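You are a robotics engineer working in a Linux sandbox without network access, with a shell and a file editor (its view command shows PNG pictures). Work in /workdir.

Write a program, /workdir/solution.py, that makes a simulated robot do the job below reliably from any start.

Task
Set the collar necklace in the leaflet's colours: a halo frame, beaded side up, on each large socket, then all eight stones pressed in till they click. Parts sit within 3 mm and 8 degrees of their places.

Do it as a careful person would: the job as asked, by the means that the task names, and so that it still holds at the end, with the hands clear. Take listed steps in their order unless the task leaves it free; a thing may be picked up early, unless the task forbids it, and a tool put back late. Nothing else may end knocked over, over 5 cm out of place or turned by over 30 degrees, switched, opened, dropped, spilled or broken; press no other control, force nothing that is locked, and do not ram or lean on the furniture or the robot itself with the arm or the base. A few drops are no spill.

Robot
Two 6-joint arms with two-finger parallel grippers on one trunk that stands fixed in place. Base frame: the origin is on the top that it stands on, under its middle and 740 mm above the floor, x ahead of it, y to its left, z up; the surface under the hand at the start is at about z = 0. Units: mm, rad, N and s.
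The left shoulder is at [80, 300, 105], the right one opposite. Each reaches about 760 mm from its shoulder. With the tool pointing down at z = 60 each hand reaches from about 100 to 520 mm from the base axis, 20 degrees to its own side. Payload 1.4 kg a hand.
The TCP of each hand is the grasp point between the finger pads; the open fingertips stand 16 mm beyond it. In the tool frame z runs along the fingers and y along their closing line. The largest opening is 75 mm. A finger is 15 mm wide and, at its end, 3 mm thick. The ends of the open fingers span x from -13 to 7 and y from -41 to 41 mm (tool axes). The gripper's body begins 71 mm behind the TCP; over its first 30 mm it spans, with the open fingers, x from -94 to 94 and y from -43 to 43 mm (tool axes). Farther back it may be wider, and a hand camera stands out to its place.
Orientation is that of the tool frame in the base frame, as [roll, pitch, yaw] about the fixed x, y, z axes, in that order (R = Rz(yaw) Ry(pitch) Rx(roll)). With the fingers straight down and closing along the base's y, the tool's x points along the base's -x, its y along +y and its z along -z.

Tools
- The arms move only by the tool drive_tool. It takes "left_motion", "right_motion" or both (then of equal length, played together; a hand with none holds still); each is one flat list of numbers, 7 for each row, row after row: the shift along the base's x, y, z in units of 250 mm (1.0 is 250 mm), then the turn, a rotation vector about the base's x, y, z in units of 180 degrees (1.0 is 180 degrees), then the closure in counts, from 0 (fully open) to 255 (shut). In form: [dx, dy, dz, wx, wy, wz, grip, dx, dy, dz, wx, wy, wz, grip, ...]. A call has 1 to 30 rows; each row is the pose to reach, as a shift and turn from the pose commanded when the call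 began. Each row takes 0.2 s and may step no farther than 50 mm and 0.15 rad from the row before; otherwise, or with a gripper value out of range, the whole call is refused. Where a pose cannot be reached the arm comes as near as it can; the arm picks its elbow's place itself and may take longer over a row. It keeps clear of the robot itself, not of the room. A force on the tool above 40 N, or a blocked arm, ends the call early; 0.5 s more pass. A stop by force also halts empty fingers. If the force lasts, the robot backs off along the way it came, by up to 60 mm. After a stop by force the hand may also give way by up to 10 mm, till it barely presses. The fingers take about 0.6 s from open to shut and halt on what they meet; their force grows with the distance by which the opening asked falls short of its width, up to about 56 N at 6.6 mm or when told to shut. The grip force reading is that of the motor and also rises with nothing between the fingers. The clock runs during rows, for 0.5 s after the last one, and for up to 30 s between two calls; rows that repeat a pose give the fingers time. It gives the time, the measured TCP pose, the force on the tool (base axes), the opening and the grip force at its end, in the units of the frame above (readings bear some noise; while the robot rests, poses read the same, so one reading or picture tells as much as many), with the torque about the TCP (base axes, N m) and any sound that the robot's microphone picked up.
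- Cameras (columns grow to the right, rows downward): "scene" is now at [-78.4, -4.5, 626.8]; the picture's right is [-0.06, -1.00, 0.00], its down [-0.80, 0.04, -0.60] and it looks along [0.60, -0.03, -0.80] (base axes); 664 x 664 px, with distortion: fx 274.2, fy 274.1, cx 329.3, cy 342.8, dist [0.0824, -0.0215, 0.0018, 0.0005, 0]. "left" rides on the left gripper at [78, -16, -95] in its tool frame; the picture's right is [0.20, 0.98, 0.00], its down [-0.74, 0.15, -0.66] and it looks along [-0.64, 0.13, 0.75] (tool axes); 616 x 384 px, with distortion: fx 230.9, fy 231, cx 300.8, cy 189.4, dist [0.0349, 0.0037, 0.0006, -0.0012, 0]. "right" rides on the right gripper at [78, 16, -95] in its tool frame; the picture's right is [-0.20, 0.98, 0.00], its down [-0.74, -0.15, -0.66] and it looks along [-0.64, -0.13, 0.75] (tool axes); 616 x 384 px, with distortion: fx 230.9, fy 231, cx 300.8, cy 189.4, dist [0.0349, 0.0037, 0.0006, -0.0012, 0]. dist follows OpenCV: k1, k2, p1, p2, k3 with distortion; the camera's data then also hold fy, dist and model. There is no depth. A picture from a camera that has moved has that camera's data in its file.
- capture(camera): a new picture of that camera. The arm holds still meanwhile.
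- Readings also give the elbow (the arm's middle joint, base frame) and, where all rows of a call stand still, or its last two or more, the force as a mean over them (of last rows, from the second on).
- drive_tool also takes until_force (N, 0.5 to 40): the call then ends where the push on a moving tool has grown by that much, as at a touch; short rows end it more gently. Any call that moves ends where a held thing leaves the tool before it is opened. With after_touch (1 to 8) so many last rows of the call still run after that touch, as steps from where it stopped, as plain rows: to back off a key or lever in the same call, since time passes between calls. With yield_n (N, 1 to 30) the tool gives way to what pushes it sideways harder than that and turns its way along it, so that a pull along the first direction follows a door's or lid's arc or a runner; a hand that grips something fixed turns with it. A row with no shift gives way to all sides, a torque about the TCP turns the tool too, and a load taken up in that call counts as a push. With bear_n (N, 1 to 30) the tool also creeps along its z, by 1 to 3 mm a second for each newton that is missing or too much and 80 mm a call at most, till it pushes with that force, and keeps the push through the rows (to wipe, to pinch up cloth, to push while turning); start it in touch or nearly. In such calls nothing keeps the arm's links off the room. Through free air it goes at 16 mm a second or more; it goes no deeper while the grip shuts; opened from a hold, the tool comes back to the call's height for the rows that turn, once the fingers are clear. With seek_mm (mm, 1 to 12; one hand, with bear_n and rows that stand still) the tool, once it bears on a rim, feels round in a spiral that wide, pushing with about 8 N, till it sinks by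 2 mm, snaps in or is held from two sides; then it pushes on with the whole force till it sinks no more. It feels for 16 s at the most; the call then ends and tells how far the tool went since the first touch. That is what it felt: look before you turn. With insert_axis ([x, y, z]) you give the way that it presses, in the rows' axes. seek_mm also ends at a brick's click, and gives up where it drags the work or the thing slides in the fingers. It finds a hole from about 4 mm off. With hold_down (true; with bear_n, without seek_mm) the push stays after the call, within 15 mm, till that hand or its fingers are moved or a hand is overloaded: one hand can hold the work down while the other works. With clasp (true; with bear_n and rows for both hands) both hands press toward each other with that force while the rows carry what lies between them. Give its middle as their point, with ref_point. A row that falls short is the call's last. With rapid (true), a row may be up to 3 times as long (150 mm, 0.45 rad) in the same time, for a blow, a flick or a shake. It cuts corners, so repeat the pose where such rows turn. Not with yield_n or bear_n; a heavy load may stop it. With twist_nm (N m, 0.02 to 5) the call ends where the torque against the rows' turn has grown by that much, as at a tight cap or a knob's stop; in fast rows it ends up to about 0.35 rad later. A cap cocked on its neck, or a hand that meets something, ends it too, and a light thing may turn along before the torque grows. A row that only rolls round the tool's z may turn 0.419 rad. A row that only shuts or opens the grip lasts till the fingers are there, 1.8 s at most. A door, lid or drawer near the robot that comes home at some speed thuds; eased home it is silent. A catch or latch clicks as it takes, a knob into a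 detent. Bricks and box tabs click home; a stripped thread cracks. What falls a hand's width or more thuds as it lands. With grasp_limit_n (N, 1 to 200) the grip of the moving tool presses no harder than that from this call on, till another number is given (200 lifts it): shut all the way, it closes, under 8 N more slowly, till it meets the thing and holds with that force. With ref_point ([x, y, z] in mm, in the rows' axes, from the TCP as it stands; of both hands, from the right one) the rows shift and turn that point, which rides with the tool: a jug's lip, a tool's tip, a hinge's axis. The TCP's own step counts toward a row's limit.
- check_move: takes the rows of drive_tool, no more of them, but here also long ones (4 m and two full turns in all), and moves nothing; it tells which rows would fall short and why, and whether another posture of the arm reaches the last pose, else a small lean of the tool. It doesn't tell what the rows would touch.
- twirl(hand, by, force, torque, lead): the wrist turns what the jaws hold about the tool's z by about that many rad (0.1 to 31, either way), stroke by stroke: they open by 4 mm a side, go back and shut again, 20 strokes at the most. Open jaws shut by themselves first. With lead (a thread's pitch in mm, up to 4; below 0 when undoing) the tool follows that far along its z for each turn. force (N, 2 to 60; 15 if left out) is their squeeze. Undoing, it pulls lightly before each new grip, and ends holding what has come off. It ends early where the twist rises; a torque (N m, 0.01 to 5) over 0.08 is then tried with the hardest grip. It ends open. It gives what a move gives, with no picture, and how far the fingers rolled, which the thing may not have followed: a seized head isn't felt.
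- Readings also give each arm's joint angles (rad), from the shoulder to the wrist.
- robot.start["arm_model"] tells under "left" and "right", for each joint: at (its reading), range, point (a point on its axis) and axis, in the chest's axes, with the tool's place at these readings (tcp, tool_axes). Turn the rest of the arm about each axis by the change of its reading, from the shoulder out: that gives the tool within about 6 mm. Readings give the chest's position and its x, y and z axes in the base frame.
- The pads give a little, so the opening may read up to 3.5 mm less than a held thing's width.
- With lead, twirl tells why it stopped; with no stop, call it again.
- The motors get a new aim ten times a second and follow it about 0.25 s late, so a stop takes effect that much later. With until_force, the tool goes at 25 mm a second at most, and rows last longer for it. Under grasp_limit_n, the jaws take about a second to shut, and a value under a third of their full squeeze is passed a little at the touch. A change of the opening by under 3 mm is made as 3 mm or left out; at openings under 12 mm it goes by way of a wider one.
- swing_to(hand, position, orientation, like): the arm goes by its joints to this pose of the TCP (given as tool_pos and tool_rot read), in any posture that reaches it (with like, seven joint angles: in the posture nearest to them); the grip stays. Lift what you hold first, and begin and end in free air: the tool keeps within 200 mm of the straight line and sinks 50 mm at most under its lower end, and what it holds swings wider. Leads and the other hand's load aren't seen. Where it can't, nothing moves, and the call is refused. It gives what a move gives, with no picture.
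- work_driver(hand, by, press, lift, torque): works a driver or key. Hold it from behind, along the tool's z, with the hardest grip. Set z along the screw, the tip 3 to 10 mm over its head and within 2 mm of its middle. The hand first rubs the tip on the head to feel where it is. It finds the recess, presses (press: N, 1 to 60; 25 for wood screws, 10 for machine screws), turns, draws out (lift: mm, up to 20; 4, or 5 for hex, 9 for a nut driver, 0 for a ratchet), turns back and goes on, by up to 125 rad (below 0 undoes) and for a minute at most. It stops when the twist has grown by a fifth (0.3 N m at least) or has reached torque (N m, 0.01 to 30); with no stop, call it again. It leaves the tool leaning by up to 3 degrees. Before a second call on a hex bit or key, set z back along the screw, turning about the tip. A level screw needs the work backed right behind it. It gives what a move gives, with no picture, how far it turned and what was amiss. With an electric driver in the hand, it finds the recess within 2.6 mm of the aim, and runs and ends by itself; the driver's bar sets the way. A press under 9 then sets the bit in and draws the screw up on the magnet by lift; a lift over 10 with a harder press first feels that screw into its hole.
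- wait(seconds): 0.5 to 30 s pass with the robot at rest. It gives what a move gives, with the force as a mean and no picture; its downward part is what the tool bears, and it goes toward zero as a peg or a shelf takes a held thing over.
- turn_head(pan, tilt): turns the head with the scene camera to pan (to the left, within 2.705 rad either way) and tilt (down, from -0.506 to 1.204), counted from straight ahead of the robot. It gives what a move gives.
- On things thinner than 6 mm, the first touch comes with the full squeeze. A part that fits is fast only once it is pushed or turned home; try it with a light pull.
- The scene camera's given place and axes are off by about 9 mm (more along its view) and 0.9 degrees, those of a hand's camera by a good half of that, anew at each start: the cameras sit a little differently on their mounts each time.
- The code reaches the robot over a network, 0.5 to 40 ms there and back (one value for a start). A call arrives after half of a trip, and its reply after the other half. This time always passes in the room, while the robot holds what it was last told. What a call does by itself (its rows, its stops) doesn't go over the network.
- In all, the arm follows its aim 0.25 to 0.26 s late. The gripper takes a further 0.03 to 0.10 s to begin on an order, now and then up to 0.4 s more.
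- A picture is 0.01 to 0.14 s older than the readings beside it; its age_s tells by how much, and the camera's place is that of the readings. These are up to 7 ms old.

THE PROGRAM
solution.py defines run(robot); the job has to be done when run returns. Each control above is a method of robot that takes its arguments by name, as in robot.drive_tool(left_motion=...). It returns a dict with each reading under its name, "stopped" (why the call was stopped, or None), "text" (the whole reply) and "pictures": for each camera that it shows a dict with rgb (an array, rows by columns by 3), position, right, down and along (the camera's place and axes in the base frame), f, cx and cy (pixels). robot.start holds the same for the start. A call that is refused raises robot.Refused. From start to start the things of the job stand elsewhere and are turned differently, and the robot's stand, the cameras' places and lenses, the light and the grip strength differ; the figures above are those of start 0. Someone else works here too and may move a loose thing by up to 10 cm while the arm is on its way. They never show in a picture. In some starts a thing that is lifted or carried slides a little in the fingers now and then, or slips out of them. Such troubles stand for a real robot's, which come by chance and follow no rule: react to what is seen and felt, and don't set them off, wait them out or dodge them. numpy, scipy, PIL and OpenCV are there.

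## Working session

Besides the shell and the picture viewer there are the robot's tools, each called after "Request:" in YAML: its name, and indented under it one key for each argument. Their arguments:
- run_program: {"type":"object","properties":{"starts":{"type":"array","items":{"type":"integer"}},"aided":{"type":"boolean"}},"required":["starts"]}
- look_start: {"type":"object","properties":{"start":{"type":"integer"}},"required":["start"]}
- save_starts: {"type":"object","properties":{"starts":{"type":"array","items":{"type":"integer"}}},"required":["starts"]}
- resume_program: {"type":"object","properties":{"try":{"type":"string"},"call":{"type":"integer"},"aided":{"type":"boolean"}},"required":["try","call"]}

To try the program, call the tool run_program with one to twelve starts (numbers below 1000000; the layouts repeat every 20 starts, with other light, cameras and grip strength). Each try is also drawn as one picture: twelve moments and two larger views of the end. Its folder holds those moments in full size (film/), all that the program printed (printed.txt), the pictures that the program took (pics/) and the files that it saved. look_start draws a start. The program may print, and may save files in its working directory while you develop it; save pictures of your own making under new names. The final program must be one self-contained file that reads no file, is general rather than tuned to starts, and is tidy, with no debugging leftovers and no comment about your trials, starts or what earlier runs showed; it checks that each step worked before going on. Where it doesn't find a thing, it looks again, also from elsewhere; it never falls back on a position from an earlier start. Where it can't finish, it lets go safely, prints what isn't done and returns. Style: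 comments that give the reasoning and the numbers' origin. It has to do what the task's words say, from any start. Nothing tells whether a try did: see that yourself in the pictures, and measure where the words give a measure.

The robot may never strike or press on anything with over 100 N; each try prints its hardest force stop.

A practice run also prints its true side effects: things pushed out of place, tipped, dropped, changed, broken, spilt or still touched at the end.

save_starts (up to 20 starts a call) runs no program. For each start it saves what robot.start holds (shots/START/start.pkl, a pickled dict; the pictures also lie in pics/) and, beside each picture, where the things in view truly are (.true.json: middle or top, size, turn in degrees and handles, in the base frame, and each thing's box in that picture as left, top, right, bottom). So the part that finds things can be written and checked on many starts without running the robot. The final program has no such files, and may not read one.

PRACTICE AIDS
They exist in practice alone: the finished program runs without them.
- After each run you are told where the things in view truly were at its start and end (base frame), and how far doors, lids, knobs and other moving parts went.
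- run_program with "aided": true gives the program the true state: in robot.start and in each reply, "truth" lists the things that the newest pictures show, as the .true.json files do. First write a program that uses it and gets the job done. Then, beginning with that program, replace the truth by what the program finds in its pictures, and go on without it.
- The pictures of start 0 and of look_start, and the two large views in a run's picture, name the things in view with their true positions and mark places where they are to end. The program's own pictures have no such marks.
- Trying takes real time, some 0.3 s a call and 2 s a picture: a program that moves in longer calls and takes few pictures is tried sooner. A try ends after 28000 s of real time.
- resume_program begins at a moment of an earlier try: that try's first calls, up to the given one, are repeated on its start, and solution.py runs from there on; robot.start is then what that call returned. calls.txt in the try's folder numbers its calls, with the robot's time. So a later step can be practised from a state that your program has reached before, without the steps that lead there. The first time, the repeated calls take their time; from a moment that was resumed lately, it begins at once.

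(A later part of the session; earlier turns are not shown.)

Request:
run_program:
  starts: [405,406,408,409,411,412,413,415,416,417,418,419]
  aided: true

```text
start 405: the program ran to its end; ended at 1147 s after 865 calls; force stops 0; side effects: none; picture: runs/053_start405/film.png
truly, at the start (base frame, mm): gold halo frame middle [387.0, 83.0, 17.0], turned -90.0 degrees; black halo frame middle [387.0, 139.0, 17.0], turned -90.0 degrees; gold halo frame middle [387.0, -243.0, 17.0], turned -90.0 degrees; black halo frame middle [387.0, -187.0, 17.0], turned -90.0 degrees; gold halo frame middle [331.0, 139.0, 17.0], turned -90.0 degrees; teal snap stone middle [454.0, 4.0, 15.0], turned 50.0 degrees; pink snap stone middle [475.0, -115.0, 15.0], turned 14.0 degrees; purple snap stone middle [474.0, -220.0, 15.0], turned -58.0 degrees; pink snap stone middle [279.0, -291.0, 15.0], turned 162.0 degrees; teal snap stone middle [300.0, -176.0, 15.0], turned 82.0 degrees; white mini snap middle [304.0, 227.0, 6.0], turned 170.0 degrees; red mini snap middle [126.0, -154.0, 6.0], turned 172.0 degrees; white mini snap middle [467.0, -260.0, 14.0], turned -12.0 degrees; necklace project board middle [367.0, -52.0, 9.0], turned -90.0 degrees; collar necklace middle [363.0, -52.0, 11.0], turned -90.0 degrees; necklace leaflet middle [637.0, -52.0, 133.0], turned -90.0 degrees
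truly, at the end (base frame, mm): gold halo frame middle [314.0, -48.0, 12.0], turned -92.0 degrees; black halo frame middle [324.0, -10.0, 12.0], turned -33.0 degrees; gold halo frame middle [348.0, -116.0, 12.0], turned -142.0 degrees; black halo frame middle [323.0, -86.0, 12.0], turned -91.0 degrees; gold halo frame middle [349.0, 19.0, 12.0], turned -89.0 degrees; teal snap stone middle [349.0, 19.0, 17.0], turned 42.0 degrees; pink snap stone middle [324.0, -11.0, 17.0], turned -107.0 degrees; purple snap stone middle [314.0, -48.0, 17.0], turned -98.0 degrees; pink snap stone middle [323.0, -86.0, 17.0], turned 165.0 degrees; teal snap stone middle [348.0, -116.0, 17.0], turned 58.0 degrees; white mini snap middle [286.0, -10.0, 16.0], turned 160.0 degrees; red mini snap middle [279.0, -48.0, 16.0], turned 142.0 degrees; white mini snap middle [286.0, -87.0, 16.0], turned -68.0 degrees; collar necklace middle [363.0, -49.0, 11.0], turned -90.0 degrees; necklace project board middle [367.0, -52.0, 9.0], turned -90.0 degrees
Setback: the teal large stone has moved at the touch.
All five frames are laid and all eight stones have clicked.
calls 865 real s 1139 cpu 144

start 406: the program ran to its end; ended at 1319 s after 1072 calls; force stops 0; side effects: none; picture: runs/053_start406/film.png
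truly, at the start (base frame, mm): gold halo frame middle [387.0, 133.0, 17.0], turned -90.0 degrees; black halo frame middle [387.0, 189.0, 17.0], turned -90.0 degrees; gold halo frame middle [387.0, -193.0, 17.0], turned -90.0 degrees; black halo frame middle [387.0, -137.0, 17.0], turned -90.0 degrees; gold halo frame middle [331.0, 189.0, 17.0], turned -90.0 degrees; teal snap stone middle [477.0, 86.0, 15.0], turned -89.0 degrees; pink snap stone middle [349.0, -26.0, 15.0], turned -104.0 degrees; purple snap stone middle [441.0, -148.0, 15.0], turned 18.0 degrees; pink snap stone middle [248.0, -199.0, 15.0], turned -156.0 degrees; teal snap stone middle [227.0, 125.0, 19.0], turned 165.0 degrees; red mini snap middle [151.0, -140.0, 6.0], turned 165.0 degrees; white mini snap middle [440.0, 52.0, 14.0], turned -29.0 degrees; necklace project board middle [367.0, -2.0, 9.0], turned -90.0 degrees; collar necklace middle [363.0, -2.0, 11.0], turned -90.0 degrees; necklace leaflet middle [637.0, -2.0, 133.0], turned -90.0 degrees
truly, at the end (base frame, mm): gold halo frame middle [312.0, -3.0, 12.0], turned -89.0 degrees; black halo frame middle [322.0, 36.0, 12.0], turned -22.0 degrees; gold halo frame middle [346.0, -69.0, 12.0], turned -66.0 degrees; black halo frame middle [321.0, -40.0, 12.0], turned -91.0 degrees; gold halo frame middle [348.0, 66.0, 12.0], turned -89.0 degrees; teal snap stone middle [346.0, -69.0, 17.0], turned -27.0 degrees; pink snap stone middle [322.0, 36.0, 17.0], turned -158.0 degrees; purple snap stone middle [312.0, -2.0, 17.0], turned 52.0 degrees; pink snap stone middle [321.0, -39.0, 17.0], turned -161.0 degrees; teal snap stone middle [347.0, 65.0, 17.0], turned 167.0 degrees; white mini snap middle [284.0, 37.0, 16.0],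 turned 38.0 degrees; red mini snap middle [277.0, -2.0, 16.0], turned -160.0 degrees; white mini snap middle [284.0, -40.0, 16.0], turned 57.0 degrees; collar necklace middle [361.0, -2.0, 11.0], turned -90.0 degrees; necklace project board middle [367.0, -2.0, 9.0], turned -90.0 degrees
Setback: the pink large stone isn't where it was.
All five frames are laid and all eight stones have clicked.
calls 1072 real s 1235 cpu 159

start 408: the program ran to its end; ended at 1162 s after 825 calls; force stops 0; side effects: none; picture: runs/053_start408/film.png
truly, at the start (base frame, mm): gold halo frame middle [387.0, 83.0, 17.0], turned -90.0 degrees; black halo frame middle [387.0, 139.0, 17.0], turned -90.0 degrees; gold halo frame middle [387.0, -243.0, 17.0], turned -90.0 degrees; black halo frame middle [387.0, -187.0, 17.0], turned -90.0 degrees; gold halo frame middle [331.0, 139.0, 17.0], turned -90.0 degrees; teal snap stone middle [484.0, -79.0, 15.0], turned 160.0 degrees; pink snap stone middle [507.0, -15.0, 19.0], turned -84.0 degrees; purple snap stone middle [466.0, -194.0, 15.0], turned 176.0 degrees; pink snap stone middle [299.0, -338.0, 7.0], turned 133.0 degrees; teal snap stone middle [290.0, 225.0, 7.0], turned -177.0 degrees; white mini snap middle [175.0, -225.0, 6.0], turned 37.0 degrees; red mini snap middle [263.0, -77.0, 14.0], turned 79.0 degrees; white mini snap middle [460.0, 114.0, 14.0], turned -161.0 degrees; necklace project board middle [367.0, -52.0, 9.0], turned -90.0 degrees; collar necklace middle [363.0, -52.0, 11.0], turned -90.0 degrees; necklace leaflet middle [654.0, -53.0, 133.0], turned -90.0 degrees
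truly, at the end (base frame, mm): gold halo frame middle [312.0, -52.0, 12.0], turned -2.0 degrees; black halo frame middle [321.0, -14.0, 12.0], turned -28.0 degrees; gold halo frame middle [347.0, -119.0, 12.0], turned -146.0 degrees; black halo frame middle [322.0, -89.0, 12.0], turned -85.0 degrees; gold halo frame middle [346.0, 15.0, 12.0], turned -94.0 degrees; teal snap stone middle [347.0, -119.0, 17.0], turned 74.0 degrees; pink snap stone middle [321.0, -14.0, 17.0], turned -145.0 degrees; purple snap stone middle [313.0, -52.0, 17.0], turned 101.0 degrees; pink snap stone middle [322.0, -90.0, 17.0], turned 138.0 degrees; teal snap stone middle [346.0, 16.0, 17.0], turned 169.0 degrees; white mini snap middle [284.0, -91.0, 16.0], turned 47.0 degrees; red mini snap middle [278.0, -52.0, 16.0], turned 85.0 degrees; white mini snap middle [284.0, -14.0, 16.0], turned -131.0 degrees; collar necklace middle [361.0, -51.0, 11.0], turned -89.0 degrees; necklace project board middle [367.0, -52.0, 9.0], turned -90.0 degrees
Setback: the black frame doesn't lie on socket 2.
All five frames are laid and all eight stones have clicked.
calls 825 real s 1155 cpu 168

start 409: the program ran to its end; ended at 987 s after 765 calls; force stops 0; side effects: none; picture: runs/053_start409/film.png
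truly, at the start (base frame, mm): gold halo frame middle [387.0, -17.0, 17.0], turned -90.0 degrees; black halo frame middle [387.0, 39.0, 17.0], turned -90.0 degrees; gold halo frame middle [387.0, -343.0, 17.0], turned -90.0 degrees; black halo frame middle [387.0, -287.0, 17.0], turned -90.0 degrees; gold halo frame middle [331.0, 39.0, 17.0], turned -90.0 degrees; teal snap stone middle [472.0, -185.0, 15.0], turned 169.0 degrees; pink snap stone middle [375.0, -186.0, 15.0], turned 63.0 degrees; purple snap stone middle [450.0, -327.0, 15.0], turned -153.0 degrees; pink snap stone middle [240.0, -157.0, 15.0], turned -1.0 degrees; teal snap stone middle [248.0, -59.0, 15.0], turned -152.0 degrees; white mini snap middle [245.0, -20.0, 14.0], turned -88.0 degrees; red mini snap middle [199.0, -285.0, 6.0], turned 140.0 degrees; white mini snap middle [361.0, -124.0, 14.0], turned 92.0 degrees; necklace project board middle [367.0, -152.0, 9.0], turned -90.0 degrees; collar necklace middle [363.0, -152.0, 11.0], turned -90.0 degrees; necklace leaflet middle [637.0, -152.0, 133.0], turned -90.0 degrees
truly, at the end (base frame, mm): gold halo frame middle [314.0, -150.0, 12.0], turned -9.0 degrees; black halo frame middle [323.0, -112.0, 12.0], turned 0.0 degrees; gold halo frame middle [349.0, -218.0, 12.0], turned -145.0 degrees; black halo frame middle [324.0, -188.0, 12.0], turned -81.0 degrees; gold halo frame middle [349.0, -83.0, 12.0], turned -41.0 degrees; teal snap stone middle [349.0, -217.0, 17.0], turned 90.0 degrees; pink snap stone middle [324.0, -188.0, 17.0], turned 73.0 degrees; purple snap stone middle [314.0, -150.0, 17.0], turned 162.0 degrees; pink snap stone middle [323.0, -112.0, 17.0], turned -6.0 degrees; teal snap stone middle [348.0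, -83.0, 17.0], turned -136.0 degrees; white mini snap middle [286.0, -112.0, 16.0], turned -63.0 degrees; red mini snap middle [279.0, -150.0, 16.0], turned 90.0 degrees; white mini snap middle [286.0, -189.0, 16.0], turned 91.0 degrees; collar necklace middle [363.0, -150.0, 11.0], turned -90.0 degrees; necklace project board middle [367.0, -152.0, 9.0], turned -90.0 degrees; necklace leaflet middle [637.0, -152.0, 133.0], turned -90.0 degrees
All five frames are laid and all eight stones have clicked.
calls 765 real s 1038 cpu 130

start 411: the program ran to its end; ended at 1203 s after 921 calls; force stops 0; side effects: none; picture: runs/053_start411/film.png
truly, at the start (base frame, mm): gold halo frame middle [387.0, 283.0, 17.0], turned -90.0 degrees; black halo frame middle [387.0, 339.0, 17.0], turned -90.0 degrees; gold halo frame middle [387.0, -43.0, 17.0], turned -90.0 degrees; black halo frame middle [387.0, 13.0, 17.0], turned -90.0 degrees; gold halo frame middle [331.0, 339.0, 17.0], turned -90.0 degrees; teal snap stone middle [493.0, 219.0, 15.0], turned -40.0 degrees; pink snap stone middle [375.0, 218.0, 15.0], turned -155.0 degrees; purple snap stone middle [478.0, 101.0, 15.0], turned 53.0 degrees; pink snap stone middle [282.0, -82.0, 15.0], turned 38.0 degrees; teal snap stone middle [131.0, 33.0, 7.0], turned 148.0 degrees; white mini snap middle [244.0, 136.0, 14.0], turned 132.0 degrees; red mini snap middle [195.0, -10.0, 6.0], turned -8.0 degrees; white mini snap middle [479.0, 154.0, 14.0], turned 54.0 degrees; necklace project board middle [367.0, 148.0, 9.0], turned -90.0 degrees; collar necklace middle [363.0, 148.0, 11.0], turned -90.0 degrees; necklace leaflet middle [637.0, 148.0, 133.0], turned -90.0 degrees
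truly, at the end (base frame, mm): gold halo frame middle [315.0, 149.0, 12.0], turned -95.0 degrees; black halo frame middle [325.0, 187.0, 12.0], turned -46.0 degrees; gold halo frame middle [346.0, 81.0, 12.0], turned -165.0 degrees; black halo frame middle [322.0, 112.0, 12.0], turned -177.0 degrees; gold halo frame middle [352.0, 214.0, 12.0], turned -93.0 degrees; teal snap stone middle [352.0, 215.0, 17.0], turned -123.0 degrees; pink snap stone middle [325.0, 187.0, 17.0], turned -177.0 degrees; purple snap stone middle [315.0, 149.0, 17.0], turned -63.0 degrees; pink snap stone middle [322.0, 111.0, 17.0], turned 71.0 degrees; teal snap stone middle [346.0, 81.0, 17.0], turned -129.0 degrees; white mini snap middle [284.0, 112.0, 16.0], turned 172.0 degrees; red mini snap middle [280.0, 151.0, 16.0], turned -47.0 degrees; white mini snap middle [288.0, 189.0, 16.0], turned 110.0 degrees; collar necklace middle [363.0, 147.0, 11.0], turned -92.0 degrees; necklace project board middle [367.0, 148.0, 9.0], turned -90.0 degrees; necklace leaflet middle [637.0, 148.0, 133.0], turned -90.0 degrees
Setback: the teal large stone has moved at the touch.
Setback: the pink large stone has moved at the touch.
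All five frames are laid and all eight stones have clicked.
calls 921 real s 1151 cpu 157

start 412: the program ran to its end; ended at 1256 s after 1097 calls; force stops 0; side effects: none; picture: runs/053_start412/film.png
truly, at the start (base frame, mm): gold halo frame middle [337.0, 83.0, 17.0], turned -90.0 degrees; black halo frame middle [337.0, 139.0, 17.0], turned -90.0 degrees; gold halo frame middle [337.0, -243.0, 17.0], turned -90.0 degrees; black halo frame middle [337.0, -187.0, 17.0], turned -90.0 degrees; gold halo frame middle [281.0, 139.0, 17.0], turned -90.0 degrees; teal snap stone middle [330.0, 2.0, 15.0], turned -177.0 degrees; pink snap stone middle [399.0, -6.0, 15.0], turned -179.0 degrees; purple snap stone middle [387.0, -259.0, 15.0], turned -148.0 degrees; pink snap stone middle [205.0, -235.0, 15.0], turned -5.0 degrees; teal snap stone middle [91.0, 89.0, 7.0], turned -160.0 degrees; white mini snap middle [186.0, 109.0, 13.0], turned 167.0 degrees; red mini snap middle [157.0, -243.0, 6.0], turned -4.0 degrees; white mini snap middle [357.0, -102.0, 14.0], turned -39.0 degrees; necklace project board middle [317.0, -52.0, 9.0], turned -90.0 degrees; collar necklace middle [313.0, -52.0, 11.0], turned -90.0 degrees; necklace leaflet middle [587.0, -52.0, 133.0], turned -90.0 degrees
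truly, at the end (base frame, mm): gold halo frame middle [265.0, -52.0, 12.0], turned -90.0 degrees; black halo frame middle [275.0, -15.0, 12.0], turned -93.0 degrees; gold halo frame middle [299.0, -120.0, 12.0], turned -154.0 degrees; black halo frame middle [274.0, -90.0, 12.0], turned -92.0 degrees; gold halo frame middle [300.0, 15.0, 12.0], turned -87.0 degrees; teal snap stone middle [299.0, -120.0, 17.0], turned -175.0 degrees; pink snap stone middle [274.0, -15.0, 17.0], turned -104.0 degrees; purple snap stone middle [265.0, -53.0, 17.0], turned -173.0 degrees; pink snap stone middle [274.0, -90.0, 17.0], turned 51.0 degrees; teal snap stone middle [300.0, 14.0, 17.0], turned -155.0 degrees; white mini snap middle [237.0, -14.0, 16.0], turned 92.0 degrees; red mini snap middle [230.0, -53.0, 16.0], turned 36.0 degrees; white mini snap middle [237.0, -91.0, 16.0], turned -29.0 degrees; collar necklace middle [314.0, -53.0, 11.0], turned -90.0 degrees; necklace project board middle [317.0, -52.0, 9.0], turned -90.0 degrees; necklace leaflet middle [587.0, -52.0, 133.0], turned -90.0 degrees
All five frames are laid and all eight stones have clicked.
calls 1097 real s 1194 cpu 155

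start 413: the program ran to its end; ended at 1424 s after 1092 calls; force stops 0; side effects: none; picture: runs/053_start413/film.png
truly, at the start (base frame, mm): gold halo frame middle [337.0, 133.0, 17.0], turned -90.0 degrees; black halo frame middle [337.0, 189.0, 17.0], turned -90.0 degrees; gold halo frame middle [337.0, -193.0, 17.0], turned -90.0 degrees; black halo frame middle [337.0, -137.0, 17.0], turned -90.0 degrees; gold halo frame middle [281.0, 189.0, 17.0], turned -90.0 degrees; teal snap stone middle [403.0, -112.0, 15.0], turned -101.0 degrees; pink snap stone middle [278.0, -78.0, 15.0], turned -35.0 degrees; purple snap stone middle [442.0, 104.0, 15.0], turned 101.0 degrees; pink snap stone middle [119.0, 116.0, 7.0], turned 65.0 degrees; teal snap stone middle [137.0, 182.0, 7.0], turned -43.0 degrees; white mini snap middle [224.0, -26.0, 14.0], turned -23.0 degrees; red mini snap middle [197.0, 130.0, 14.0], turned 156.0 degrees; white mini snap middle [366.0, -9.0, 14.0], turned 156.0 degrees; necklace project board middle [317.0, -2.0, 9.0], turned -90.0 degrees; collar necklace middle [313.0, -2.0, 11.0], turned -90.0 degrees; necklace leaflet middle [587.0, -2.0, 133.0], turned -90.0 degrees
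truly, at the end (base frame, mm): gold halo frame middle [261.0, 0.0, 12.0], turned -86.0 degrees; black halo frame middle [270.0, 36.0, 12.0], turned -98.0 degrees; gold halo frame middle [294.0, -68.0, 12.0], turned -54.0 degrees; black halo frame middle [269.0, -39.0, 12.0], turned -71.0 degrees; gold halo frame middle [295.0, 66.0, 12.0], turned -99.0 degrees; teal snap stone middle [294.0, -68.0, 17.0], turned -131.0 degrees; pink snap stone middle [269.0, -39.0, 17.0], turned 158.0 degrees; purple snap stone middle [260.0, -1.0, 17.0], turned 160.0 degrees; pink snap stone middle [270.0, 37.0, 17.0], turned 74.0 degrees; teal snap stone middle [295.0, 66.0, 17.0], turned -75.0 degrees; white mini snap middle [232.0, -39.0, 16.0], turned -80.0 degrees; red mini snap middle [225.0, -1.0, 16.0], turned -174.0 degrees; white mini snap middle [232.0, 38.0, 16.0], turned 85.0 degrees; collar necklace middle [309.0, -1.0, 11.0], turned -90.0 degrees; necklace project board middle [317.0, -2.0, 9.0], turned -90.0 degrees
Setback: the white mini stone has moved at the touch.
Setback: the gold frame doesn't lie on socket 1.
Setback: the pink large stone isn't where it was.
The white mini stone doesn't show in socket 8.
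All five frames are laid and all eight stones have clicked.
calls 1092 real s 1305 cpu 191

start 415: the program ran to its end; ended at 1974 s after 1586 calls; force stops 0; side effects: none; picture: runs/053_start415/film.png
truly, at the start (base frame, mm): gold halo frame middle [387.0, 83.0, 17.0], turned -90.0 degrees; black halo frame middle [387.0, 139.0, 17.0], turned -90.0 degrees; gold halo frame middle [387.0, -243.0, 17.0], turned -90.0 degrees; black halo frame middle [387.0, -187.0, 17.0], turned -90.0 degrees; gold halo frame middle [331.0, 139.0, 17.0], turned -90.0 degrees; teal snap stone middle [345.0, 1.0, 17.0], turned 5.0 degrees; pink snap stone middle [393.0, -17.0, 15.0], turned 7.0 degrees; purple snap stone middle [387.0, -136.0, 15.0], turned 169.0 degrees; pink snap stone middle [192.0, -3.0, 7.0], turned -157.0 degrees; teal snap stone middle [321.0, 235.0, 7.0], turned 27.0 degrees; white mini snap middle [297.0, -122.0, 14.0], turned -67.0 degrees; red mini snap middle [151.0, -143.0, 6.0], turned 65.0 degrees; white mini snap middle [430.0, -113.0, 14.0], turned -116.0 degrees; necklace project board middle [367.0, -52.0, 9.0], turned -90.0 degrees; collar necklace middle [363.0, -52.0, 11.0], turned -90.0 degrees; necklace leaflet middle [637.0, -52.0, 133.0], turned -90.0 degrees
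truly, at the end (base frame, mm): gold halo frame middle [315.0, -51.0, 12.0], turned -71.0 degrees; black halo frame middle [324.0, -13.0, 12.0], turned -105.0 degrees; gold halo frame middle [348.0, -118.0, 12.0], turned -82.0 degrees; black halo frame middle [323.0, -88.0, 12.0], turned -158.0 degrees; gold halo frame middle [349.0, 16.0, 12.0], turned -94.0 degrees; teal snap stone middle [348.0, -118.0, 17.0], turned -9.0 degrees; pink snap stone middle [323.0, -13.0, 17.0], turned 38.0 degrees; purple snap stone middle [314.0, -51.0, 17.0], turned 159.0 degrees; pink snap stone middle [323.0, -88.0, 17.0], turned 34.0 degrees; teal snap stone middle [349.0, 16.0, 17.0], turned 22.0 degrees; white mini snap middle [285.0, -89.0, 16.0], turned -79.0 degrees; red mini snap middle [279.0, -50.0, 16.0], turned 76.0 degrees; white mini snap middle [286.0, -12.0, 16.0], turned -148.0 degrees; collar necklace middle [363.0, -51.0, 11.0], turned -90.0 degrees; necklace project board middle [367.0, -52.0, 9.0], turned -90.0 degrees
Setback: the black frame doesn't find socket 4.
Setback: the gold frame doesn't find socket 5.
Setback: the white mini stone has moved at the touch.
The white mini stone doesn't show in socket 6.
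All five frames are laid and all eight stones have clicked.
calls 1586 real s 1600 cpu 172

start 416: the program ran to its end; ended at 1466 s after 1035 calls; force stops 0; side effects: none; picture: runs/053_start416/film.png
truly, at the start (base frame, mm): gold halo frame middle [387.0, -17.0, 17.0], turned -90.0 degrees; black halo frame middle [387.0, 39.0, 17.0], turned -90.0 degrees; gold halo frame middle [387.0, -343.0, 17.0], turned -90.0 degrees; black halo frame middle [387.0, -287.0, 17.0], turned -90.0 degrees; gold halo frame middle [331.0, 39.0, 17.0], turned -90.0 degrees; teal snap stone middle [476.0, -286.0, 15.0], turned -8.0 degrees; pink snap stone middle [444.0, -22.0, 15.0], turned -151.0 degrees; purple snap stone middle [427.0, -236.0, 15.0], turned -18.0 degrees; pink snap stone middle [274.0, -37.0, 15.0], turned 178.0 degrees; teal snap stone middle [211.0, -244.0, 7.0], turned -71.0 degrees; white mini snap middle [260.0, -117.0, 14.0], turned -112.0 degrees; red mini snap middle [305.0, -31.0, 14.0], turned -115.0 degrees; white mini snap middle [495.0, -117.0, 14.0], turned -63.0 degrees; necklace project board middle [367.0, -152.0, 9.0], turned -90.0 degrees; collar necklace middle [363.0, -152.0, 11.0], turned -90.0 degrees; necklace leaflet middle [637.0, -152.0, 133.0], turned -90.0 degrees
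truly, at the end (base frame, mm): gold halo frame middle [314.0, -152.0, 12.0], turned 22.0 degrees; black halo frame middle [323.0, -114.0, 12.0], turned 21.0 degrees; gold halo frame middle [348.0, -219.0, 12.0], turned -150.0 degrees; black halo frame middle [322.0, -190.0, 12.0], turned -82.0 degrees; gold halo frame middle [348.0, -85.0, 12.0], turned -60.0 degrees; teal snap stone middle [348.0, -219.0, 17.0], turned -48.0 degrees; pink snap stone middle [323.0, -114.0, 17.0], turned -96.0 degrees; purple snap stone middle [314.0, -152.0, 17.0], turned -44.0 degrees; pink snap stone middle [322.0, -190.0, 17.0], turned 163.0 degrees; teal snap stone middle [348.0, -85.0, 17.0], turned -72.0 degrees; white mini snap middle [285.0, -114.0, 16.0], turned -12.0 degrees; red mini snap middle [279.0, -152.0, 16.0], turned 53.0 degrees; white mini snap middle [285.0, -190.0, 16.0], turned 67.0 degrees; collar necklace middle [362.0, -152.0, 11.0], turned -90.0 degrees; necklace project board middle [367.0, -152.0, 9.0], turned -90.0 degrees
Setback: the overturned mini stone isn't where it was.
All five frames are laid and all eight stones have clicked.
calls 1035 real s 1324 cpu 187

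start 417: the program ran to its end; ended at 1707 s after 2126 calls; force stops 0; side effects: none; picture: runs/053_start417/film.png
truly, at the start (base frame, mm): gold halo frame middle [287.0, 33.0, 17.0], turned -90.0 degrees; black halo frame middle [287.0, 89.0, 17.0], turned -90.0 degrees; gold halo frame middle [287.0, -293.0, 17.0], turned -90.0 degrees; black halo frame middle [287.0, -237.0, 17.0], turned -90.0 degrees; gold halo frame middle [231.0, 89.0, 17.0], turned -90.0 degrees; teal snap stone middle [337.0, -302.0, 15.0], turned 149.0 degrees; pink snap stone middle [269.0, -22.0, 15.0], turned 65.0 degrees; purple snap stone middle [410.0, -64.0, 19.0], turned 59.0 degrees; pink snap stone middle [131.0, -101.0, 15.0], turned -96.0 degrees; teal snap stone middle [197.0, -130.0, 17.0], turned 40.0 degrees; white mini snap middle [217.0, -83.0, 15.0], turned 120.0 degrees; red mini snap middle [114.0, -207.0, 5.0], turned 65.0 degrees; white mini snap middle [291.0, -149.0, 14.0], turned 31.0 degrees; necklace leaflet middle [537.0, -102.0, 133.0], turned -90.0 degrees; necklace project board middle [267.0, -102.0, 9.0], turned -90.0 degrees; collar necklace middle [263.0, -102.0, 11.0], turned -90.0 degrees
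truly, at the end (base frame, mm): gold halo frame middle [217.0, -97.0, 12.0], turned -90.0 degrees; black halo frame middle [227.0, -60.0, 12.0], turned -115.0 degrees; gold halo frame middle [251.0, -165.0, 12.0], turned -137.0 degrees; black halo frame middle [226.0, -135.0, 12.0], turned -64.0 degrees; gold halo frame middle [253.0, -31.0, 12.0], turned -91.0 degrees; teal snap stone middle [250.0, -165.0, 17.0], turned 148.0 degrees; pink snap stone middle [226.0, -135.0, 17.0], turned 104.0 degrees; purple snap stone middle [217.0, -97.0, 17.0], turned -42.0 degrees; pink snap stone middle [227.0, -60.0, 17.0], turned -117.0 degrees; teal snap stone middle [253.0, -31.0, 17.0], turned -36.0 degrees; white mini snap middle [189.0, -59.0, 16.0], turned -14.0 degrees; red mini snap middle [182.0, -97.0, 16.0], turned -113.0 degrees; white mini snap middle [188.0, -135.0, 16.0], turned 46.0 degrees; necklace project board middle [267.0, -102.0, 9.0], turned -90.0 degrees; collar necklace middle [266.0, -98.0, 11.0], turned -91.0 degrees; necklace leaflet middle [537.0, -102.0, 133.0], turned -90.0 degrees
Setback: no hand can get at the red mini stone.
Setback: the right hand ends 22 mm short of its goal; the robot keeps it off itself.
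All five frames are laid and all eight stones have clicked.
calls 2126 real s 1585 cpu 258

start 418: the program ran to its end; ended at 1605 s after 1216 calls; force stops 0; side effects: none; picture: runs/053_start418/film.png
truly, at the start (base frame, mm): gold halo frame middle [387.0, 83.0, 17.0], turned -90.0 degrees; black halo frame middle [387.0, 139.0, 17.0], turned -90.0 degrees; gold halo frame middle [387.0, -243.0, 17.0], turned -90.0 degrees; black halo frame middle [387.0, -187.0, 17.0], turned -90.0 degrees; gold halo frame middle [331.0, 139.0, 17.0], turned -90.0 degrees; teal snap stone middle [428.0, -98.0, 16.0], turned -177.0 degrees; pink snap stone middle [473.0, -125.0, 15.0], turned -71.0 degrees; purple snap stone middle [392.0, -1.0, 15.0], turned 125.0 degrees; pink snap stone middle [216.0, 157.0, 9.0], turned 88.0 degrees; teal snap stone middle [307.0, -18.0, 17.0], turned 168.0 degrees; white mini snap middle [318.0, 230.0, 6.0], turned -168.0 degrees; red mini snap middle [162.0, -237.0, 6.0], turned 30.0 degrees; necklace project board middle [367.0, -52.0, 9.0], turned -90.0 degrees; collar necklace middle [363.0, -52.0, 11.0], turned -90.0 degrees; necklace leaflet middle [637.0, -52.0, 133.0], turned -90.0 degrees
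truly, at the end (base frame, mm): gold halo frame middle [314.0, -53.0, 12.0], turned -92.0 degrees; black halo frame middle [322.0, -15.0, 12.0], turned -102.0 degrees; gold halo frame middle [347.0, -120.0, 12.0], turned -147.0 degrees; black halo frame middle [322.0, -90.0, 12.0], turned -91.0 degrees; gold halo frame middle [348.0, 15.0, 12.0], turned -95.0 degrees; teal snap stone middle [348.0, 14.0, 17.0], turned 56.0 degrees; pink snap stone middle [322.0, -90.0, 17.0], turned -167.0 degrees; purple snap stone middle [313.0, -53.0, 17.0], turned -111.0 degrees; pink snap stone middle [322.0, -15.0, 17.0], turned 61.0 degrees; teal snap stone middle [347.0, -120.0, 17.0], turned 166.0 degrees; white mini snap middle [285.0, -14.0, 16.0], turned 176.0 degrees; red mini snap middle [278.0, -52.0, 16.0], turned 35.0 degrees; white mini snap middle [285.0, -91.0, 16.0], turned -19.0 degrees; collar necklace middle [362.0, -53.0, 11.0], turned -90.0 degrees; necklace project board middle [367.0, -52.0, 9.0], turned -90.0 degrees
Setback: the pink large stone isn't where it was.
Setback: the white mini stone isn't where it was.
All five frames are laid and all eight stones have clicked.
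calls 1216 real s 1419 cpu 206

start 419: the program ran to its end; ended at 1306 s after 1052 calls; force stops 0; side effects: none; picture: runs/053_start419/film.png
truly, at the start (base frame, mm): gold halo frame middle [387.0, 83.0, 17.0], turned -90.0 degrees; black halo frame middle [387.0, 139.0, 17.0], turned -90.0 degrees; gold halo frame middle [387.0, -243.0, 17.0], turned -90.0 degrees; black halo frame middle [387.0, -187.0, 17.0], turned -90.0 degrees; gold halo frame middle [331.0, 139.0, 17.0], turned -90.0 degrees; teal snap stone middle [476.0, -256.0, 15.0], turned -116.0 degrees; pink snap stone middle [501.0, -108.0, 17.0], turned 45.0 degrees; purple snap stone middle [368.0, -90.0, 15.0], turned 83.0 degrees; pink snap stone middle [310.0, -86.0, 17.0], turned 39.0 degrees; teal snap stone middle [238.0, 235.0, 7.0], turned 149.0 degrees; white mini snap middle [68.0, 100.0, 6.0], turned 152.0 degrees; red mini snap middle [208.0, -201.0, 6.0], turned 95.0 degrees; white mini snap middle [450.0, -15.0, 16.0], turned -173.0 degrees; necklace project board middle [367.0, -52.0, 9.0], turned -90.0 degrees; collar necklace middle [363.0, -52.0, 11.0], turned -90.0 degrees; necklace leaflet middle [637.0, -52.0, 133.0], turned -90.0 degrees
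truly, at the end (base frame, mm): gold halo frame middle [314.0, -54.0, 12.0], turned -91.0 degrees; black halo frame middle [322.0, -17.0, 12.0], turned -111.0 degrees; gold halo frame middle [349.0, -121.0, 12.0], turned -41.0 degrees; black halo frame middle [324.0, -92.0, 12.0], turned -71.0 degrees; gold halo frame middle [348.0, 14.0, 12.0], turned -88.0 degrees; teal snap stone middle [349.0, -121.0, 17.0], turned -149.0 degrees; pink snap stone middle [322.0, -17.0, 17.0], turned 78.0 degrees; purple snap stone middle [314.0, -54.0, 17.0], turned 79.0 degrees; pink snap stone middle [324.0, -92.0, 17.0], turned 133.0 degrees; teal snap stone middle [347.0, 13.0, 17.0], turned 125.0 degrees; white mini snap middle [285.0, -17.0, 16.0], turned 147.0 degrees; red mini snap middle [279.0, -55.0, 16.0], turned 128.0 degrees; white mini snap middle [286.0, -93.0, 16.0], turned 82.0 degrees; collar necklace middle [363.0, -54.0, 11.0], turned -89.0 degrees; necklace project board middle [367.0, -52.0, 9.0], turned -90.0 degrees
Setback: the black frame doesn't find socket 2.
All five frames are laid and all eight stones have clicked.
calls 1052 real s 1303 cpu 155
```

```bash
cd /workdir && cp -r src /tmp/src_v053 && ls -la src dev && wc -l src/*.py && cat dev/build.py
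```

```text
dev:
total 404
drwxr-xr-x 2 agent agent   4096 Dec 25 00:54 .
drwxr-xr-x 9 agent agent   4096 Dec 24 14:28 ..
-rw-r--r-- 1 agent agent   2926 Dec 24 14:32 bm.py
-rw-r--r-- 1 agent agent   1270 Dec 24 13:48 brief.py
-rw-r--r-- 1 agent agent    521 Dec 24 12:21 build.py
-rw-r--r-- 1 agent agent    692 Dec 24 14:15 calls.py
-rw-r--r-- 1 agent agent    924 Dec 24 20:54 cmd.py
-rw-r--r-- 1 agent agent    738 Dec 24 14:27 data.py
-rw-r--r-- 1 agent agent    709 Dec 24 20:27 ed.py
-rw-r--r-- 1 agent agent   1449 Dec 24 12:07 err1.py
-rw-r--r-- 1 agent agent   1768 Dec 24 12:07 err2.py
-rw-r--r-- 1 agent agent   3050 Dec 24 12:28 exp1.py
-rw-r--r-- 1 agent agent    673 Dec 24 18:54 exp10.py
-rw-r--r-- 1 agent agent   1473 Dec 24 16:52 exp11.py
-rw-r--r-- 1 agent agent   1605 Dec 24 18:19 exp12.py
-rw-r--r-- 1 agent agent    930 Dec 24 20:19 exp13.py
-rw-r--r-- 1 agent agent   1735 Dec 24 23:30 exp14.py
-rw-r--r-- 1 agent agent   1269 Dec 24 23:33 exp15.py
-rw-r--r-- 1 agent agent   1216 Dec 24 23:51 exp16.py
-rw-r--r-- 1 agent agent   1670 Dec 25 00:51 exp17.py
-rw-r--r-- 1 agent agent   1387 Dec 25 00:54 exp18.py
-rw-r--r-- 1 agent agent   4665 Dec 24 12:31 exp2.py
-rw-r--r-- 1 agent agent   1943 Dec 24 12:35 exp3.py
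-rw-r--r-- 1 agent agent   1407 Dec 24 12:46 exp4.py
-rw-r--r-- 1 agent agent    963 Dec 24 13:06 exp5.py
-rw-r--r-- 1 agent agent   1617 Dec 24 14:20 exp6.py
-rw-r--r-- 1 agent agent    765 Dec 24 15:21 exp7.py
-rw-r--r-- 1 agent agent   1523 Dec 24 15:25 exp8.py
-rw-r--r-- 1 agent agent    819 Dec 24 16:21 exp9.py
-rw-r--r-- 1 agent agent   2489 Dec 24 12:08 exp_head.py
-rw-r--r-- 1 agent agent   1326 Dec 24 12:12 fing.py
-rw-r--r-- 1 agent agent   1709 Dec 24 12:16 fing2.py
-rw-r--r-- 1 agent agent   1694 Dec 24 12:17 fing3.py
-rw-r--r-- 1 agent agent    701 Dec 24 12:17 fing4.py
-rw-r--r-- 1 agent agent   3721 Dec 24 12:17 fing5.py
-rw-r--r-- 1 agent agent    328 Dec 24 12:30 fol.py
-rw-r--r-- 1 agent agent   3290 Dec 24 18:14 hb.py
-rw-r--r-- 1 agent agent   1631 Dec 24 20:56 insp.py
-rw-r--r-- 1 agent agent   1513 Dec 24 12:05 kin0.py
-rw-r--r-- 1 agent agent    686 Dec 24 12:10 kp.py
-rw-r--r-- 1 agent agent   1190 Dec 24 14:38 lf.py
-rw-r--r-- 1 agent agent   1790 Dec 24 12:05 lib0.py
-rw-r--r-- 1 agent agent   2121 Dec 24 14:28 mkdata.py
-rw-r--r-- 1 agent agent   2523 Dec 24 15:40 mock.py
-rw-r--r-- 1 agent agent   1832 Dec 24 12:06 model1.py
-rw-r--r-- 1 agent agent   4502 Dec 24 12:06 model2.py
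-rw-r--r-- 1 agent agent    688 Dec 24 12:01 mont.py
-rw-r--r-- 1 agent agent    605 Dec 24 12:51 moved.py
-rw-r--r-- 1 agent agent   1299 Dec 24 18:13 near.py
-rw-r--r-- 1 agent agent   1585 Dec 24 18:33 offs.py
-rw-r--r-- 1 agent agent   1017 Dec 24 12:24 old.py
-rw-r--r-- 1 agent agent   1013 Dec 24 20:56 patch.py
-rw-r--r-- 1 agent agent    886 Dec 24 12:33 pic.py
-rw-r--r-- 1 agent agent   3159 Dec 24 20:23 picks.py
-rw-r--r-- 1 agent agent   1899 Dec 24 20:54 relax.py
-rw-r--r-- 1 agent agent   2386 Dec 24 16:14 replay.py
-rw-r--r-- 1 agent agent 129905 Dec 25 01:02 sol.py
-rw-r--r-- 1 agent agent    722 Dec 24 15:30 steerlog.py
-rw-r--r-- 1 agent agent   1684 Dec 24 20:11 studs.py
-rw-r--r-- 1 agent agent   3720 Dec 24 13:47 sv.py
-rw-r--r-- 1 agent agent   1273 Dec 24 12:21 tail.py
-rw-r--r-- 1 agent agent   1295 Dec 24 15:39 tiltg.py
-rw-r--r-- 1 agent agent    589 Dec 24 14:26 tr.py
-rw-r--r-- 1 agent agent    526 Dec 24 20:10 tru.py
-rw-r--r-- 1 agent agent    878 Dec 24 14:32 vc.py
-rw-r--r-- 1 agent agent   1297 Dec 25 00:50 why.py
-rw-r--r-- 1 agent agent   4300 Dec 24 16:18 world.py

src:
total 156
drwxr-xr-x 2 agent agent  4096 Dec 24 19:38 .
drwxr-xr-x 9 agent agent  4096 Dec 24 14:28 ..
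-rw-r--r-- 1 agent agent  1183 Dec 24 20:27 00_doc.py
-rw-r--r-- 1 agent agent  7479 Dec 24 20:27 10_base.py
-rw-r--r-- 1 agent agent  7710 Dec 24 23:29 20_model.py
-rw-r--r-- 1 agent agent 18174 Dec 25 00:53 30_arm.py
-rw-r--r-- 1 agent agent  7192 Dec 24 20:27 40_locate.py
-rw-r--r-- 1 agent agent 23477 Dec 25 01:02 45_parts.py
-rw-r--r-- 1 agent agent  2641 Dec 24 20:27 47_leaflet.py
-rw-r--r-- 1 agent agent  4713 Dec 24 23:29 50_ground.py
-rw-r--r-- 1 agent agent 13705 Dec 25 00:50 60_bench.py
-rw-r--r-- 1 agent agent  8571 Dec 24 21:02 70_stock.py
-rw-r--r-- 1 agent agent 23382 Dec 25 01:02 80_hands.py
-rw-r--r-- 1 agent agent 10405 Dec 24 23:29 90_job.py
    18 src/00_doc.py
   185 src/10_base.py
   151 src/20_model.py
   349 src/30_arm.py
   138 src/40_locate.py
   439 src/45_parts.py
    49 src/47_leaflet.py
    82 src/50_ground.py
   248 src/60_bench.py
   150 src/70_stock.py
   428 src/80_hands.py
   217 src/90_job.py
  2454 total
import sys,glob,re
src=''.join(open(f).read() for f in sorted(glob.glob('/workdir/src/*.py')))
mode=sys.argv[1] if len(sys.argv)>1 else 'dev'
if mode=='final':
    src=''.join(l for l in src.splitlines(True) if not l.rstrip().endswith('#dbg'))
    open('/workdir/solution.py','w').write(src.rstrip()+'\n')
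else:
    tail=open('/workdir/dev/tail.py').read()
    open('/workdir/dev/sol.py','w').write(src+tail)
    if mode!='lib': open('/workdir/solution.py','w').write(src+(open(mode).read() if mode!='dev' else '')+tail)
```

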